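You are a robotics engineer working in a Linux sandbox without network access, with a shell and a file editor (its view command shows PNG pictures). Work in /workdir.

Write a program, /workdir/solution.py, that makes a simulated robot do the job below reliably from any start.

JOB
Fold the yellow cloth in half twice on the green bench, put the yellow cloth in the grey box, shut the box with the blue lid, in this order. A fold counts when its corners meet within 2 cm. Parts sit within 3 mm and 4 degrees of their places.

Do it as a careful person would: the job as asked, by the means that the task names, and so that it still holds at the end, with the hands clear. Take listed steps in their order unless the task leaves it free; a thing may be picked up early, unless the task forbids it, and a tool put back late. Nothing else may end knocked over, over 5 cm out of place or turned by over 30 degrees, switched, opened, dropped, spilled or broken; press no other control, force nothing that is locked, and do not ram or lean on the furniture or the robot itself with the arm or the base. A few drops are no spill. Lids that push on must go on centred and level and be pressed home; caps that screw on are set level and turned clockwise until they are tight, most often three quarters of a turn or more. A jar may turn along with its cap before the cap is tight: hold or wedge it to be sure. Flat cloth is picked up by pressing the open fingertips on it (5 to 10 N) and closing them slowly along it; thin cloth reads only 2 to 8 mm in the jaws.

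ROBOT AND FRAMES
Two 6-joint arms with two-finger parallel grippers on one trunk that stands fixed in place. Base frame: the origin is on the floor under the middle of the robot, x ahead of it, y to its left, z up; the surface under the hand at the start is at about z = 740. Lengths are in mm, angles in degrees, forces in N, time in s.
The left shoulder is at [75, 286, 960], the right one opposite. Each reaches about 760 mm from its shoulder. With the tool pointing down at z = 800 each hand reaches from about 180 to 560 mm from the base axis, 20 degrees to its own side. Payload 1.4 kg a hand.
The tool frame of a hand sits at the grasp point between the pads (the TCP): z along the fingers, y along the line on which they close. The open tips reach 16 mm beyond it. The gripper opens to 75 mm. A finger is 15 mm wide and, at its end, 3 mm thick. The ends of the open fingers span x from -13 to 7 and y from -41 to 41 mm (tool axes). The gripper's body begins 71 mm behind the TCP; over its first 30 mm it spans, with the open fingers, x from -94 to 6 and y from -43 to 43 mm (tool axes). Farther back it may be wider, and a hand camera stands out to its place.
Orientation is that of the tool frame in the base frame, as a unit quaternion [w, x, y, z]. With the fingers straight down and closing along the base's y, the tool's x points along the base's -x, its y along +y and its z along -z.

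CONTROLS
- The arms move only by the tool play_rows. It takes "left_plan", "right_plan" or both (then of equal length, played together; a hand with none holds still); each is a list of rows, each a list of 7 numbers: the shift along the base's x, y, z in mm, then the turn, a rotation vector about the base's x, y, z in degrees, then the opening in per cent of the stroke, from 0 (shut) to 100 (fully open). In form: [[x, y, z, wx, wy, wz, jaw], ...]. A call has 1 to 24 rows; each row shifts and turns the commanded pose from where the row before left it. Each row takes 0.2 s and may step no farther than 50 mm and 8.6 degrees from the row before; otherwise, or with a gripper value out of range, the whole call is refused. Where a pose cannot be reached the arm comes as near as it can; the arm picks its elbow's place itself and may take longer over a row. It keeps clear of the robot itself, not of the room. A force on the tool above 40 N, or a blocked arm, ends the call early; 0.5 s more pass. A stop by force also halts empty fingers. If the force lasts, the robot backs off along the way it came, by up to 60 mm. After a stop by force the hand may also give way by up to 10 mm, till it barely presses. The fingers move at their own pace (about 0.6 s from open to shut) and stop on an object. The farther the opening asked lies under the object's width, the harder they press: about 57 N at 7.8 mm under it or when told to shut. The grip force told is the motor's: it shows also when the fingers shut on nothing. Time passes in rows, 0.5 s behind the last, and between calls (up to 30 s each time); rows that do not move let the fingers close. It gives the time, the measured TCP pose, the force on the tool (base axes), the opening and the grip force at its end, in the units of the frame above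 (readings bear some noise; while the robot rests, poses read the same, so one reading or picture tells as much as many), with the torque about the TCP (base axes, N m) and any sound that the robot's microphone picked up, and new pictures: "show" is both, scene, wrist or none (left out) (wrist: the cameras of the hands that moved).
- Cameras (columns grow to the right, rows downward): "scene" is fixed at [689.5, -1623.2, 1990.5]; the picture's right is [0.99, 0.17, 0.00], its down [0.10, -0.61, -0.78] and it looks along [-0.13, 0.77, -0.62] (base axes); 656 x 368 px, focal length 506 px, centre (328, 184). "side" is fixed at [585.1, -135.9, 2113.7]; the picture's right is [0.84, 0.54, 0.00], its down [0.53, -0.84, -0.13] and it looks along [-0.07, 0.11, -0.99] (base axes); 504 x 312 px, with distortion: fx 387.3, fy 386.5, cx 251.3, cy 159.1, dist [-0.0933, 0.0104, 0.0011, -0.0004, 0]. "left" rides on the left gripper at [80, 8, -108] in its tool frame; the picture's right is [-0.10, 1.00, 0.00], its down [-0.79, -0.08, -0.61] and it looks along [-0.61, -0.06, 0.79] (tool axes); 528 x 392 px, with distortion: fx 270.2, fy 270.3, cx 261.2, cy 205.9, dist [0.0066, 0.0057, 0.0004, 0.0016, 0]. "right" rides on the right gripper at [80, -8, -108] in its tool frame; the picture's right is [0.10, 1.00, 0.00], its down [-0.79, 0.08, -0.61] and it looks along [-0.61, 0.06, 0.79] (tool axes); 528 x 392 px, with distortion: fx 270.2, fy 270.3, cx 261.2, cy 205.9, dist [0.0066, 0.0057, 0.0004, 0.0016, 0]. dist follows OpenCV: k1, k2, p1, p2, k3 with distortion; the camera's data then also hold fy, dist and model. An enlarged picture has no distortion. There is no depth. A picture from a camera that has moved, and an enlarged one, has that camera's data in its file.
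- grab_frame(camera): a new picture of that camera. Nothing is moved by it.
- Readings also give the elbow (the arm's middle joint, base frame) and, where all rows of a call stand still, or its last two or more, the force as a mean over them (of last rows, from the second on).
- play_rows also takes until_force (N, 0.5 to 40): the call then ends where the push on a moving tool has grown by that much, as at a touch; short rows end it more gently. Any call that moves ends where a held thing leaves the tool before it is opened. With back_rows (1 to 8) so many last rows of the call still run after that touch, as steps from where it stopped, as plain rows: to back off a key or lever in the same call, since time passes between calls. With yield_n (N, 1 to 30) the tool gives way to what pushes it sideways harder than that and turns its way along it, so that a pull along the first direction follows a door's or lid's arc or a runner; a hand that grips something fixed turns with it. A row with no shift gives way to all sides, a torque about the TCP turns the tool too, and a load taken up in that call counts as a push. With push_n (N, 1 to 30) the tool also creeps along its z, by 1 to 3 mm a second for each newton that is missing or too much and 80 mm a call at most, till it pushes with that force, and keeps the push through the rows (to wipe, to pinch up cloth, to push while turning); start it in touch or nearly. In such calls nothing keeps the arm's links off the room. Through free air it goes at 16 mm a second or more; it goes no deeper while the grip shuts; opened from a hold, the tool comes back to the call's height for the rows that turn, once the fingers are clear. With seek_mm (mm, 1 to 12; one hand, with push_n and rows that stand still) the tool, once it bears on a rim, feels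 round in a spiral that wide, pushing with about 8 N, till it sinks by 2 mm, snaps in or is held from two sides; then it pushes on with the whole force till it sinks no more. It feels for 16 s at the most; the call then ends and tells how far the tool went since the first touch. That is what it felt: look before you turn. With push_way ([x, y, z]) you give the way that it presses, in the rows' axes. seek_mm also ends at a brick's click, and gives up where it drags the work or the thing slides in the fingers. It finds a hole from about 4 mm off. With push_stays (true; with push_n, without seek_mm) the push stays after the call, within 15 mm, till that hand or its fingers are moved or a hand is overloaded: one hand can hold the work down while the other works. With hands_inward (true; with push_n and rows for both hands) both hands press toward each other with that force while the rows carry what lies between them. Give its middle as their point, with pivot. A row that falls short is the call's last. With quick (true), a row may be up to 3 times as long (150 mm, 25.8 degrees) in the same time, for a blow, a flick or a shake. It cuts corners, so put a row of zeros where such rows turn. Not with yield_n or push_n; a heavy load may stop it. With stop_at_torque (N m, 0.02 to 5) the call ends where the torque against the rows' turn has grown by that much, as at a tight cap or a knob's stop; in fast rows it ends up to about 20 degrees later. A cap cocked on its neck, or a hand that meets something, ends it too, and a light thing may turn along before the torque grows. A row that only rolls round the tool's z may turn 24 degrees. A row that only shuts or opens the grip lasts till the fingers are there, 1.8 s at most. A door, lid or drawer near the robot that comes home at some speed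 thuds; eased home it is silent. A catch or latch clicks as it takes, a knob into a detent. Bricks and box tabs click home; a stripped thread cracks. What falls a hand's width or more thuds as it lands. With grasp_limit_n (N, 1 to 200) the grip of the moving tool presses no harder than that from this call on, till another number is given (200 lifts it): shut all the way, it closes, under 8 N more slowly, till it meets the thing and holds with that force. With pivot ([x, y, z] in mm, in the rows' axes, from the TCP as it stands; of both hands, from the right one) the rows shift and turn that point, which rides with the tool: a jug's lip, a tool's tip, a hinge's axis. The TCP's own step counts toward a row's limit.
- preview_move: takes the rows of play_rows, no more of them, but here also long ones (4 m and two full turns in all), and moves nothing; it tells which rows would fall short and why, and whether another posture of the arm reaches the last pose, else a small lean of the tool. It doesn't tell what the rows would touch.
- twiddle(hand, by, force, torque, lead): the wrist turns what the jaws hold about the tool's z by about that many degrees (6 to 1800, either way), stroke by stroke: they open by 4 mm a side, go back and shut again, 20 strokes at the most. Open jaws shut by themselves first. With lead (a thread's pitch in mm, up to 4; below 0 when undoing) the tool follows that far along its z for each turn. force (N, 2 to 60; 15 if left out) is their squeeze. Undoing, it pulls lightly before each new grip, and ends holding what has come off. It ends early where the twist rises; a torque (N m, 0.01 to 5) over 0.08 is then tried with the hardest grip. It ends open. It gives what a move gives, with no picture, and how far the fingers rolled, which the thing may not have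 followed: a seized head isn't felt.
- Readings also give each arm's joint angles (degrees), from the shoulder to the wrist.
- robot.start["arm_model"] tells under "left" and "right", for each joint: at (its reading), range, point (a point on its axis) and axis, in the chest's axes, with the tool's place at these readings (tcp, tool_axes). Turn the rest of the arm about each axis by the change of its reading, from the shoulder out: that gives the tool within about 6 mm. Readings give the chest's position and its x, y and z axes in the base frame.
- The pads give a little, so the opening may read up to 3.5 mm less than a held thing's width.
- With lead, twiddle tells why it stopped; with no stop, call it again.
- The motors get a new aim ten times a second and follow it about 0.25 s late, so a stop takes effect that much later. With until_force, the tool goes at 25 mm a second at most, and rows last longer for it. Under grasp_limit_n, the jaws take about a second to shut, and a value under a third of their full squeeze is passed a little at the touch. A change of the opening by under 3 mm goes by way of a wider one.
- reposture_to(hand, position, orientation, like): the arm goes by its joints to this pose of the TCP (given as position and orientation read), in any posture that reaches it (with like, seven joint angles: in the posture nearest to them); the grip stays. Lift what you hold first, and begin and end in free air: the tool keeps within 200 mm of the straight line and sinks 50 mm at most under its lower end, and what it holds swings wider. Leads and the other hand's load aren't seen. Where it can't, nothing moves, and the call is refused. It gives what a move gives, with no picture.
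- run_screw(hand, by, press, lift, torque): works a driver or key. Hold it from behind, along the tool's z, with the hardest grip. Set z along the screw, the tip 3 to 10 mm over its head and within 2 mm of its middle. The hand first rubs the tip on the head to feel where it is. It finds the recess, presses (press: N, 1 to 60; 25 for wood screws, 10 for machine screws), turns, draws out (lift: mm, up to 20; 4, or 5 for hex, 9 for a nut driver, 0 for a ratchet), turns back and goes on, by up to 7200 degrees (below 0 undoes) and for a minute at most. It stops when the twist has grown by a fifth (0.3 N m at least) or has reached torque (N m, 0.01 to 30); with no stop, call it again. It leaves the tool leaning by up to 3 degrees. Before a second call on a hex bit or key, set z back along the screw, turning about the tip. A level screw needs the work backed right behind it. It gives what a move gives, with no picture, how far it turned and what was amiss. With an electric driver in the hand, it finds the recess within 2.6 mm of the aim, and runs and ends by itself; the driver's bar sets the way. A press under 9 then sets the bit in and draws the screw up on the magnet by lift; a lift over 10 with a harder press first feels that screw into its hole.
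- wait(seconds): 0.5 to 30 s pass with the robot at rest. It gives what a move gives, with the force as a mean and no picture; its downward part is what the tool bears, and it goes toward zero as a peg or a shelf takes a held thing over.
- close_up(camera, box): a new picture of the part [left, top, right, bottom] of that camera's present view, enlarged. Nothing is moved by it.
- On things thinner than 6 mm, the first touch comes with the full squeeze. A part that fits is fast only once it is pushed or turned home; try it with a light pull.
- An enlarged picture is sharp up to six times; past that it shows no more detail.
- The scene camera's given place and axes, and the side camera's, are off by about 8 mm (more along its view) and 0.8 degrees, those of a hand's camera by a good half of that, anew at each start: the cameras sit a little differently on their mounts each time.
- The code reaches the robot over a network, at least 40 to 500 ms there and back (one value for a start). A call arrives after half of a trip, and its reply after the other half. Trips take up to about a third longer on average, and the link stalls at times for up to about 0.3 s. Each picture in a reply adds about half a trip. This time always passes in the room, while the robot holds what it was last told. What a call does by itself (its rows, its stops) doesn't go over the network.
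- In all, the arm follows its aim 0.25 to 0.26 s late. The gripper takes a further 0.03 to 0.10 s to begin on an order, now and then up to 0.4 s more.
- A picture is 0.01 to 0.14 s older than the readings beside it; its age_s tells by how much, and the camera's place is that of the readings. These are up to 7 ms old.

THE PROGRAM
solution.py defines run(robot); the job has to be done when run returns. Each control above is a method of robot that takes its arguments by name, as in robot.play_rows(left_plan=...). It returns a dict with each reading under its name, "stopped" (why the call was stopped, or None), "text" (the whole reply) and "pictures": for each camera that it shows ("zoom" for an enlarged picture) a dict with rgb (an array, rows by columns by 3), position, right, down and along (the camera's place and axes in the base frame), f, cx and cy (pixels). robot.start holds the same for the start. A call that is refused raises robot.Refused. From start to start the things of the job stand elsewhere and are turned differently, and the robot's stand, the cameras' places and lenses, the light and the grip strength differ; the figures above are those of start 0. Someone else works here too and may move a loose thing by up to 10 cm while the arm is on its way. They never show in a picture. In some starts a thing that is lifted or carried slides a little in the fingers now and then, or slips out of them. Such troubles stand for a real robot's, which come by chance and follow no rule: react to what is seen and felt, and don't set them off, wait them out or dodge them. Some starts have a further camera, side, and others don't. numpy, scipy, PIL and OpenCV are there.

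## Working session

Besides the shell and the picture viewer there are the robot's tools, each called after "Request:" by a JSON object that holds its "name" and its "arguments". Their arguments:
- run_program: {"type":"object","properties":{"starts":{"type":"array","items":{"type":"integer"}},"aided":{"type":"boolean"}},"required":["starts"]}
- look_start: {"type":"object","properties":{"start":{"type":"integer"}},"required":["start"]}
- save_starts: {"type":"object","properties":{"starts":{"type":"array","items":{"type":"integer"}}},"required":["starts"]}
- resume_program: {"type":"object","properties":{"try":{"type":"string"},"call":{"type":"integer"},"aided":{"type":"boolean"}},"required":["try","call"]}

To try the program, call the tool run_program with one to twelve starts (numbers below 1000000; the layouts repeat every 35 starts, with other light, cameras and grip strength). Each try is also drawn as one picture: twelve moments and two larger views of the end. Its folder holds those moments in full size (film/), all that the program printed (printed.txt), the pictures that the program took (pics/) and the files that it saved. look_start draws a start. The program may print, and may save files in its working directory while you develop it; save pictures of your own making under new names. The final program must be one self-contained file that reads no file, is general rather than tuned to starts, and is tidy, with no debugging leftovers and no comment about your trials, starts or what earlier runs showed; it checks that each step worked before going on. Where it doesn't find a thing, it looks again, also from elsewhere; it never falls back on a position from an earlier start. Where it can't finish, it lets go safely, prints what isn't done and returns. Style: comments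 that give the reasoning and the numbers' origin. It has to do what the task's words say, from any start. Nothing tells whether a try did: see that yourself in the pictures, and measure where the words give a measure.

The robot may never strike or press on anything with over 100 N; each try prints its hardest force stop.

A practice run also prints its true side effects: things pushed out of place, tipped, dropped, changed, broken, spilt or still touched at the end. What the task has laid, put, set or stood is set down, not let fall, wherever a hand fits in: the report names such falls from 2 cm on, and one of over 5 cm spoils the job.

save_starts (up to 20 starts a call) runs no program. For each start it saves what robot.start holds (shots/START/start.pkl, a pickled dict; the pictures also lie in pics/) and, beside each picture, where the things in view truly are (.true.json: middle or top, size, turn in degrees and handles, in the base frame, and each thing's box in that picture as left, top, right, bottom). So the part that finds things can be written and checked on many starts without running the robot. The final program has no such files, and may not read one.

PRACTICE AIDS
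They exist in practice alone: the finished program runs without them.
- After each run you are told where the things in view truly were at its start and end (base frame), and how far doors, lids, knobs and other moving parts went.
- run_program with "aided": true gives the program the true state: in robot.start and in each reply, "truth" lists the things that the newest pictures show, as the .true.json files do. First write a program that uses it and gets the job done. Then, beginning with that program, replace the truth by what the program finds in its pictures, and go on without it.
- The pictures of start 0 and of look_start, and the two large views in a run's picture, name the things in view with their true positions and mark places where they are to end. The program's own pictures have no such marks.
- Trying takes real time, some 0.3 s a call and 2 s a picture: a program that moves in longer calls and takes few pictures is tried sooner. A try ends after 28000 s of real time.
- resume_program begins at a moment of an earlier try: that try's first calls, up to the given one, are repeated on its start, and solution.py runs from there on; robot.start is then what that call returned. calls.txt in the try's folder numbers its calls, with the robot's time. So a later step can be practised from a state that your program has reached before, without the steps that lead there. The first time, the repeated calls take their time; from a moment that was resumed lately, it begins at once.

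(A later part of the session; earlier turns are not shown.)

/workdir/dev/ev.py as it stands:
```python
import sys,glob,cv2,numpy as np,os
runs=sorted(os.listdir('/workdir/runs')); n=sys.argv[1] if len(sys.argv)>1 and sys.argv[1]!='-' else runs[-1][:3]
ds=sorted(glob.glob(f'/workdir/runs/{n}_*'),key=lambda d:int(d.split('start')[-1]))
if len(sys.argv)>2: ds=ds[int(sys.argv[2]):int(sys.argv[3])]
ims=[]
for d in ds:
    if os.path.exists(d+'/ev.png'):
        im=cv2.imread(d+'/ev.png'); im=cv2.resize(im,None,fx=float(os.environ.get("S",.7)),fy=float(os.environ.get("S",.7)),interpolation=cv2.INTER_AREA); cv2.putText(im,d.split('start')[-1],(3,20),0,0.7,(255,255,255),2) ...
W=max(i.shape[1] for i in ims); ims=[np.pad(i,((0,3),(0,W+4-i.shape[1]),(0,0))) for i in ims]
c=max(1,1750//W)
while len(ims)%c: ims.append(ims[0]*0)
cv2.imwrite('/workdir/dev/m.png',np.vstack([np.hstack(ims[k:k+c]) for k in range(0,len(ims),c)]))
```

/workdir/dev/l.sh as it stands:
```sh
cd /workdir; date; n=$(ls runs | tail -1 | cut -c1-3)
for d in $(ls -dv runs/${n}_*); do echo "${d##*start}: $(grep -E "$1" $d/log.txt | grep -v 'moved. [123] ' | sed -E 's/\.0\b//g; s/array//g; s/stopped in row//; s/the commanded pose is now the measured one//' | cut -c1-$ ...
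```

Request:
{"name": "run_program", "arguments": {"starts": [1,2,3,4,8,9,10,12,13,14,22,23], "aided": true}}

```text
start 1: the program ran to its end; ended at 33 s after 25 calls; force stops 0; side effects: none; picture: runs/099_start1/film.png
truly, at the start (base frame, mm): yellow cloth middle [479.0, -72.0, 741.0]; green bench top [599.0, -50.0, 740.0], turned -90.0 degrees; box top [450.0, -370.0, 744.0], turned -90.0 degrees; blue lid middle [436.0, 246.0, 758.0], turned 1.0 degrees; grey box middle [450.0, -370.0, 762.0], turned -90.0 degrees
truly, at the end (base frame, mm): yellow cloth middle [479.0, -72.0, 741.0]; green bench top [599.0, -50.0, 740.0], turned -90.0 degrees; box top [450.0, -370.0, 744.0], turned -90.0 degrees; blue lid middle [436.0, 246.0, 758.0], turned 1.0 degrees; grey box middle [450.0, -370.0, 762.0], turned -90.0 degrees
fold: there is no room to lay the cloth

start 2: the program ran to its end; ended at 180 s after 108 calls; force stops 0; side effects: none; picture: runs/099_start2/film.png
truly, at the start (base frame, mm): yellow cloth middle [447.0, -26.0, 741.0]; green bench top [549.0, -50.0, 740.0], turned -90.0 degrees; box top [400.0, -370.0, 744.0], turned -90.0 degrees; blue lid middle [412.0, 326.0, 758.0], turned -103.0 degrees; grey box middle [400.0, -370.0, 762.0], turned -90.0 degrees
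truly, at the end (base frame, mm): yellow cloth middle [377.0, -390.0, 763.0]; green bench top [549.0, -50.0, 740.0], turned -90.0 degrees; box top [400.0, -370.0, 744.0], turned -90.0 degrees; blue lid middle [412.0, 326.0, 758.0], turned -103.0 degrees; grey box middle [400.0, -370.0, 762.0], turned -90.0 degrees

start 3: the program ran to its end; ended at 230 s after 126 calls; force stops 0; side effects: none; picture: runs/099_start3/film.png
truly, at the start (base frame, mm): yellow cloth middle [392.0, 21.0, 741.0]; green bench top [549.0, 0.0, 740.0], turned -90.0 degrees; box top [400.0, -320.0, 744.0], turned -90.0 degrees; blue lid middle [432.0, 356.0, 758.0], turned 54.0 degrees; grey box middle [400.0, -320.0, 762.0], turned -90.0 degrees
truly, at the end (base frame, mm): yellow cloth middle [379.0, -331.0, 760.0]; green bench top [549.0, 0.0, 740.0], turned -90.0 degrees; box top [400.0, -320.0, 744.0], turned -90.0 degrees; blue lid middle [432.0, 356.0, 758.0], turned 54.0 degrees; grey box middle [400.0, -320.0, 762.0], turned -90.0 degrees

start 4: the program ran to its end; ended at 138 s after 88 calls; force stops 0; side effects: none; picture: runs/099_start4/film.png
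truly, at the start (base frame, mm): yellow cloth middle [375.0, 2.0, 741.0]; green bench top [549.0, 0.0, 740.0], turned -90.0 degrees; box top [400.0, -320.0, 744.0], turned -90.0 degrees; blue lid middle [519.0, 420.0, 758.0], turned 106.0 degrees; grey box middle [400.0, -320.0, 762.0], turned -90.0 degrees
truly, at the end (base frame, mm): yellow cloth middle [430.0, 3.0, 752.0]; green bench top [549.0, 0.0, 740.0], turned -90.0 degrees; box top [400.0, -320.0, 744.0], turned -90.0 degrees; blue lid middle [519.0, 420.0, 758.0], turned 106.0 degrees; grey box middle [400.0, -320.0, 762.0], turned -90.0 degrees
fold: the cloth lies crumpled

start 8: the program ran to its end; ended at 200 s after 112 calls; force stops 0; side effects: none; picture: runs/099_start8/film.png
truly, at the start (base frame, mm): yellow cloth middle [514.0, -42.0, 741.0]; green bench top [649.0, -50.0, 740.0], turned -90.0 degrees; box top [500.0, -370.0, 744.0], turned -90.0 degrees; blue lid middle [570.0, 317.0, 758.0], turned 94.0 degrees; grey box middle [500.0, -370.0, 762.0], turned -90.0 degrees
truly, at the end (base frame, mm): yellow cloth middle [495.0, -385.0, 758.0]; green bench top [649.0, -50.0, 740.0], turned -90.0 degrees; box top [500.0, -370.0, 744.0], turned -90.0 degrees; blue lid middle [570.0, 317.0, 758.0], turned 94.0 degrees; grey box middle [500.0, -370.0, 762.0], turned -90.0 degrees

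start 9: the program ran to its end; ended at 232 s after 120 calls; force stops 0; side effects: none; picture: runs/099_start9/film.png
truly, at the start (base frame, mm): yellow cloth middle [396.0, -46.0, 741.0]; green bench top [549.0, 0.0, 740.0], turned -90.0 degrees; box top [400.0, -320.0, 744.0], turned -90.0 degrees; blue lid middle [459.0, 301.0, 758.0], turned -161.0 degrees; grey box middle [400.0, -320.0, 762.0], turned -90.0 degrees
truly, at the end (base frame, mm): yellow cloth middle [388.0, -336.0, 758.0]; green bench top [549.0, 0.0, 740.0], turned -90.0 degrees; box top [400.0, -320.0, 744.0], turned -90.0 degrees; blue lid middle [459.0, 301.0, 758.0], turned -161.0 degrees; grey box middle [400.0, -320.0, 762.0], turned -90.0 degrees

start 10: the program ran to its end; ended at 263 s after 127 calls; force stops 0; side effects: none; picture: runs/099_start10/film.png
truly, at the start (base frame, mm): yellow cloth middle [380.0, -56.0, 741.0]; green bench top [549.0, -50.0, 740.0], turned -90.0 degrees; box top [400.0, -370.0, 744.0], turned -90.0 degrees; blue lid middle [454.0, 301.0, 758.0], turned 178.0 degrees; grey box middle [400.0, -370.0, 762.0], turned -90.0 degrees
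truly, at the end (base frame, mm): yellow cloth middle [364.0, -401.0, 768.0]; green bench top [549.0, -50.0, 740.0], turned -90.0 degrees; box top [400.0, -370.0, 744.0], turned -90.0 degrees; blue lid middle [454.0, 301.0, 758.0], turned 178.0 degrees; grey box middle [400.0, -370.0, 762.0], turned -90.0 degrees

start 12: the program ran to its end; ended at 178 s after 108 calls; force stops 0; side effects: none; picture: runs/099_start12/film.png
truly, at the start (base frame, mm): yellow cloth middle [458.0, -19.0, 741.0]; green bench top [599.0, 0.0, 740.0], turned -90.0 degrees; box top [450.0, -320.0, 744.0], turned -90.0 degrees; blue lid middle [472.0, 371.0, 758.0], turned 111.0 degrees; grey box middle [450.0, -320.0, 762.0], turned -90.0 degrees
truly, at the end (base frame, mm): yellow cloth middle [432.0, -343.0, 762.0]; green bench top [599.0, 0.0, 740.0], turned -90.0 degrees; box top [450.0, -320.0, 744.0], turned -90.0 degrees; blue lid middle [472.0, 371.0, 758.0], turned 111.0 degrees; grey box middle [450.0, -320.0, 762.0], turned -90.0 degrees

start 13: the program ran to its end; ended at 234 s after 129 calls; force stops 0; side effects: none; picture: runs/099_start13/film.png
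truly, at the start (base frame, mm): yellow cloth middle [426.0, -17.0, 741.0]; green bench top [599.0, 0.0, 740.0], turned -90.0 degrees; box top [450.0, -320.0, 744.0], turned -90.0 degrees; blue lid middle [504.0, 355.0, 758.0], turned 124.0 degrees; grey box middle [450.0, -320.0, 762.0], turned -90.0 degrees
truly, at the end (base frame, mm): yellow cloth middle [422.0, -342.0, 759.0]; green bench top [599.0, 0.0, 740.0], turned -90.0 degrees; box top [450.0, -320.0, 744.0], turned -90.0 degrees; blue lid middle [504.0, 355.0, 758.0], turned 124.0 degrees; grey box middle [450.0, -320.0, 762.0], turned -90.0 degrees

start 14: the program ran to its end; ended at 266 s after 129 calls; force stops 0; side effects: none; picture: runs/099_start14/film.png
truly, at the start (base frame, mm): yellow cloth middle [416.0, -40.0, 741.0]; green bench top [549.0, -50.0, 740.0], turned -90.0 degrees; box top [400.0, -370.0, 744.0], turned -90.0 degrees; blue lid middle [440.0, 389.0, 758.0], turned -97.0 degrees; grey box middle [400.0, -370.0, 762.0], turned -90.0 degrees
truly, at the end (base frame, mm): yellow cloth middle [391.0, -379.0, 759.0]; green bench top [549.0, -50.0, 740.0], turned -90.0 degrees; box top [400.0, -370.0, 744.0], turned -90.0 degrees; blue lid middle [440.0, 389.0, 758.0], turned -97.0 degrees; grey box middle [400.0, -370.0, 762.0], turned -90.0 degrees

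start 22: the program ran to its end; ended at 212 s after 115 calls; force stops 0; side effects: none; picture: runs/099_start22/film.png
truly, at the start (base frame, mm): yellow cloth middle [412.0, -37.0, 741.0]; green bench top [549.0, -50.0, 740.0], turned -90.0 degrees; box top [400.0, -370.0, 744.0], turned -90.0 degrees; blue lid middle [371.0, 266.0, 758.0], turned 139.0 degrees; grey box middle [400.0, -370.0, 762.0], turned -90.0 degrees
truly, at the end (base frame, mm): yellow cloth middle [393.0, -386.0, 760.0]; green bench top [549.0, -50.0, 740.0], turned -90.0 degrees; box top [400.0, -370.0, 744.0], turned -90.0 degrees; blue lid middle [371.0, 266.0, 758.0], turned 139.0 degrees; grey box middle [400.0, -370.0, 762.0], turned -90.0 degrees

start 23: the program ran to its end; ended at 232 s after 117 calls; force stops 0; side effects: none; picture: runs/099_start23/film.png
truly, at the start (base frame, mm): yellow cloth middle [369.0, -37.0, 741.0]; green bench top [549.0, -50.0, 740.0], turned -90.0 degrees; box top [400.0, -370.0, 744.0], turned -90.0 degrees; blue lid middle [507.0, 324.0, 758.0], turned 144.0 degrees; grey box middle [400.0, -370.0, 762.0], turned -90.0 degrees
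truly, at the end (base frame, mm): yellow cloth middle [384.0, -388.0, 759.0]; green bench top [549.0, -50.0, 740.0], turned -90.0 degrees; box top [400.0, -370.0, 744.0], turned -90.0 degrees; blue lid middle [507.0, 324.0, 758.0], turned 144.0 degrees; grey box middle [400.0, -370.0, 762.0], turned -90.0 degrees
```

```bash
cd /workdir; W=100 bash dev/l.sh 'TROUBLE|^extent|^margin|^span|^stalled|^gather [0-9]' | cut -c1-420; S=.7 python3 dev/ev.py - 0 12
```

```text
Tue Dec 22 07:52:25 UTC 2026
1: TROUBLE fold there is no room to lay the cloth|
2: extent [113, 138, 114, 133] [1.9, 2]|margin 0.08 34.5|span 160.17 110.67|extents [123, 114] 6 3.1|gather 6.4|
3: extent [114, None, 113, 131] [2, 2.2]|margin 0.19 35|span 159.51 109.51|extents [128, 113] 3.2 3.3|extents [130, 113] 3.4 3.3|extents [125, 115] 4.1 3.3|gather 6.9|
4: extent [114, 142, 115, 112] [2.3, 2.4]|margin 0.16 25.5|span 152.61 112.11|extents [117, 130] 3.8 3|extents [111, 103] 8.8 3|TROUBLE fold the cloth lies crumpled|
8: extent [111, None, 113, 113] [2, 2.2]|margin 0.19 31|span 161.51 115.51|extents [126, 125] 3.2 2|gather 6.3|
9: extent [114, 142, 118, None] [1.9, 7.4]|margin 0.23 19.5|span 142.83 108.33|extents [128, 121] 3.1 3.2|extents [128, 124] 2.9 3.2|extents [127, 118] 3.8 2.9|gather 4.6|
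10: extent [117, 111, 119, None] [3.6, 4]|margin 0.16 24|span 143.28 104.28|extents [125, 131] 8.1 2.4|extents [104, 118] 3.4 2.4|extents [106, 119] 3.3 2.4|gather 5.6|
12: extent [115, 110, 118, 140] [2.7, 2.3]|margin 0.12 16|span 140.48 109.48|extents [121, 115] 3 3.4|gather 6.3|
13: extent [111, 132, 119, None] [1.9, 2]|margin 0.16 37|span 159.82 107.82|extents [128, 114] 3.5 3.1|extents [130, 110] 3.4 3.1|extents [127, 104] 3.4 3.1|gather 4.4|
14: extent [114, None, 116, 114] [2.3, 2.7]|margin 0.17 23.5|span 145.91 107.41|extents [149, 118] 6.4 3.2|extents [138, 108] 6.5 3.2|extents [128, 117] 7.8 3.2|gather 6.6|
22: extent [89, 133, 115, 131] [2.1, 2.8]|margin 0.16 37|span 157.83 105.83|extents [124, 113] 3.7 3.3|gather 5.3|
23: extent [88, 131, 111, 129] [2.1, 2.5]|margin 0.18 36|span 160.77 109.77|extents [124, 111] 3.2 4.1|extents [120, 110] 3.3 4.1|gather 6.2|
```

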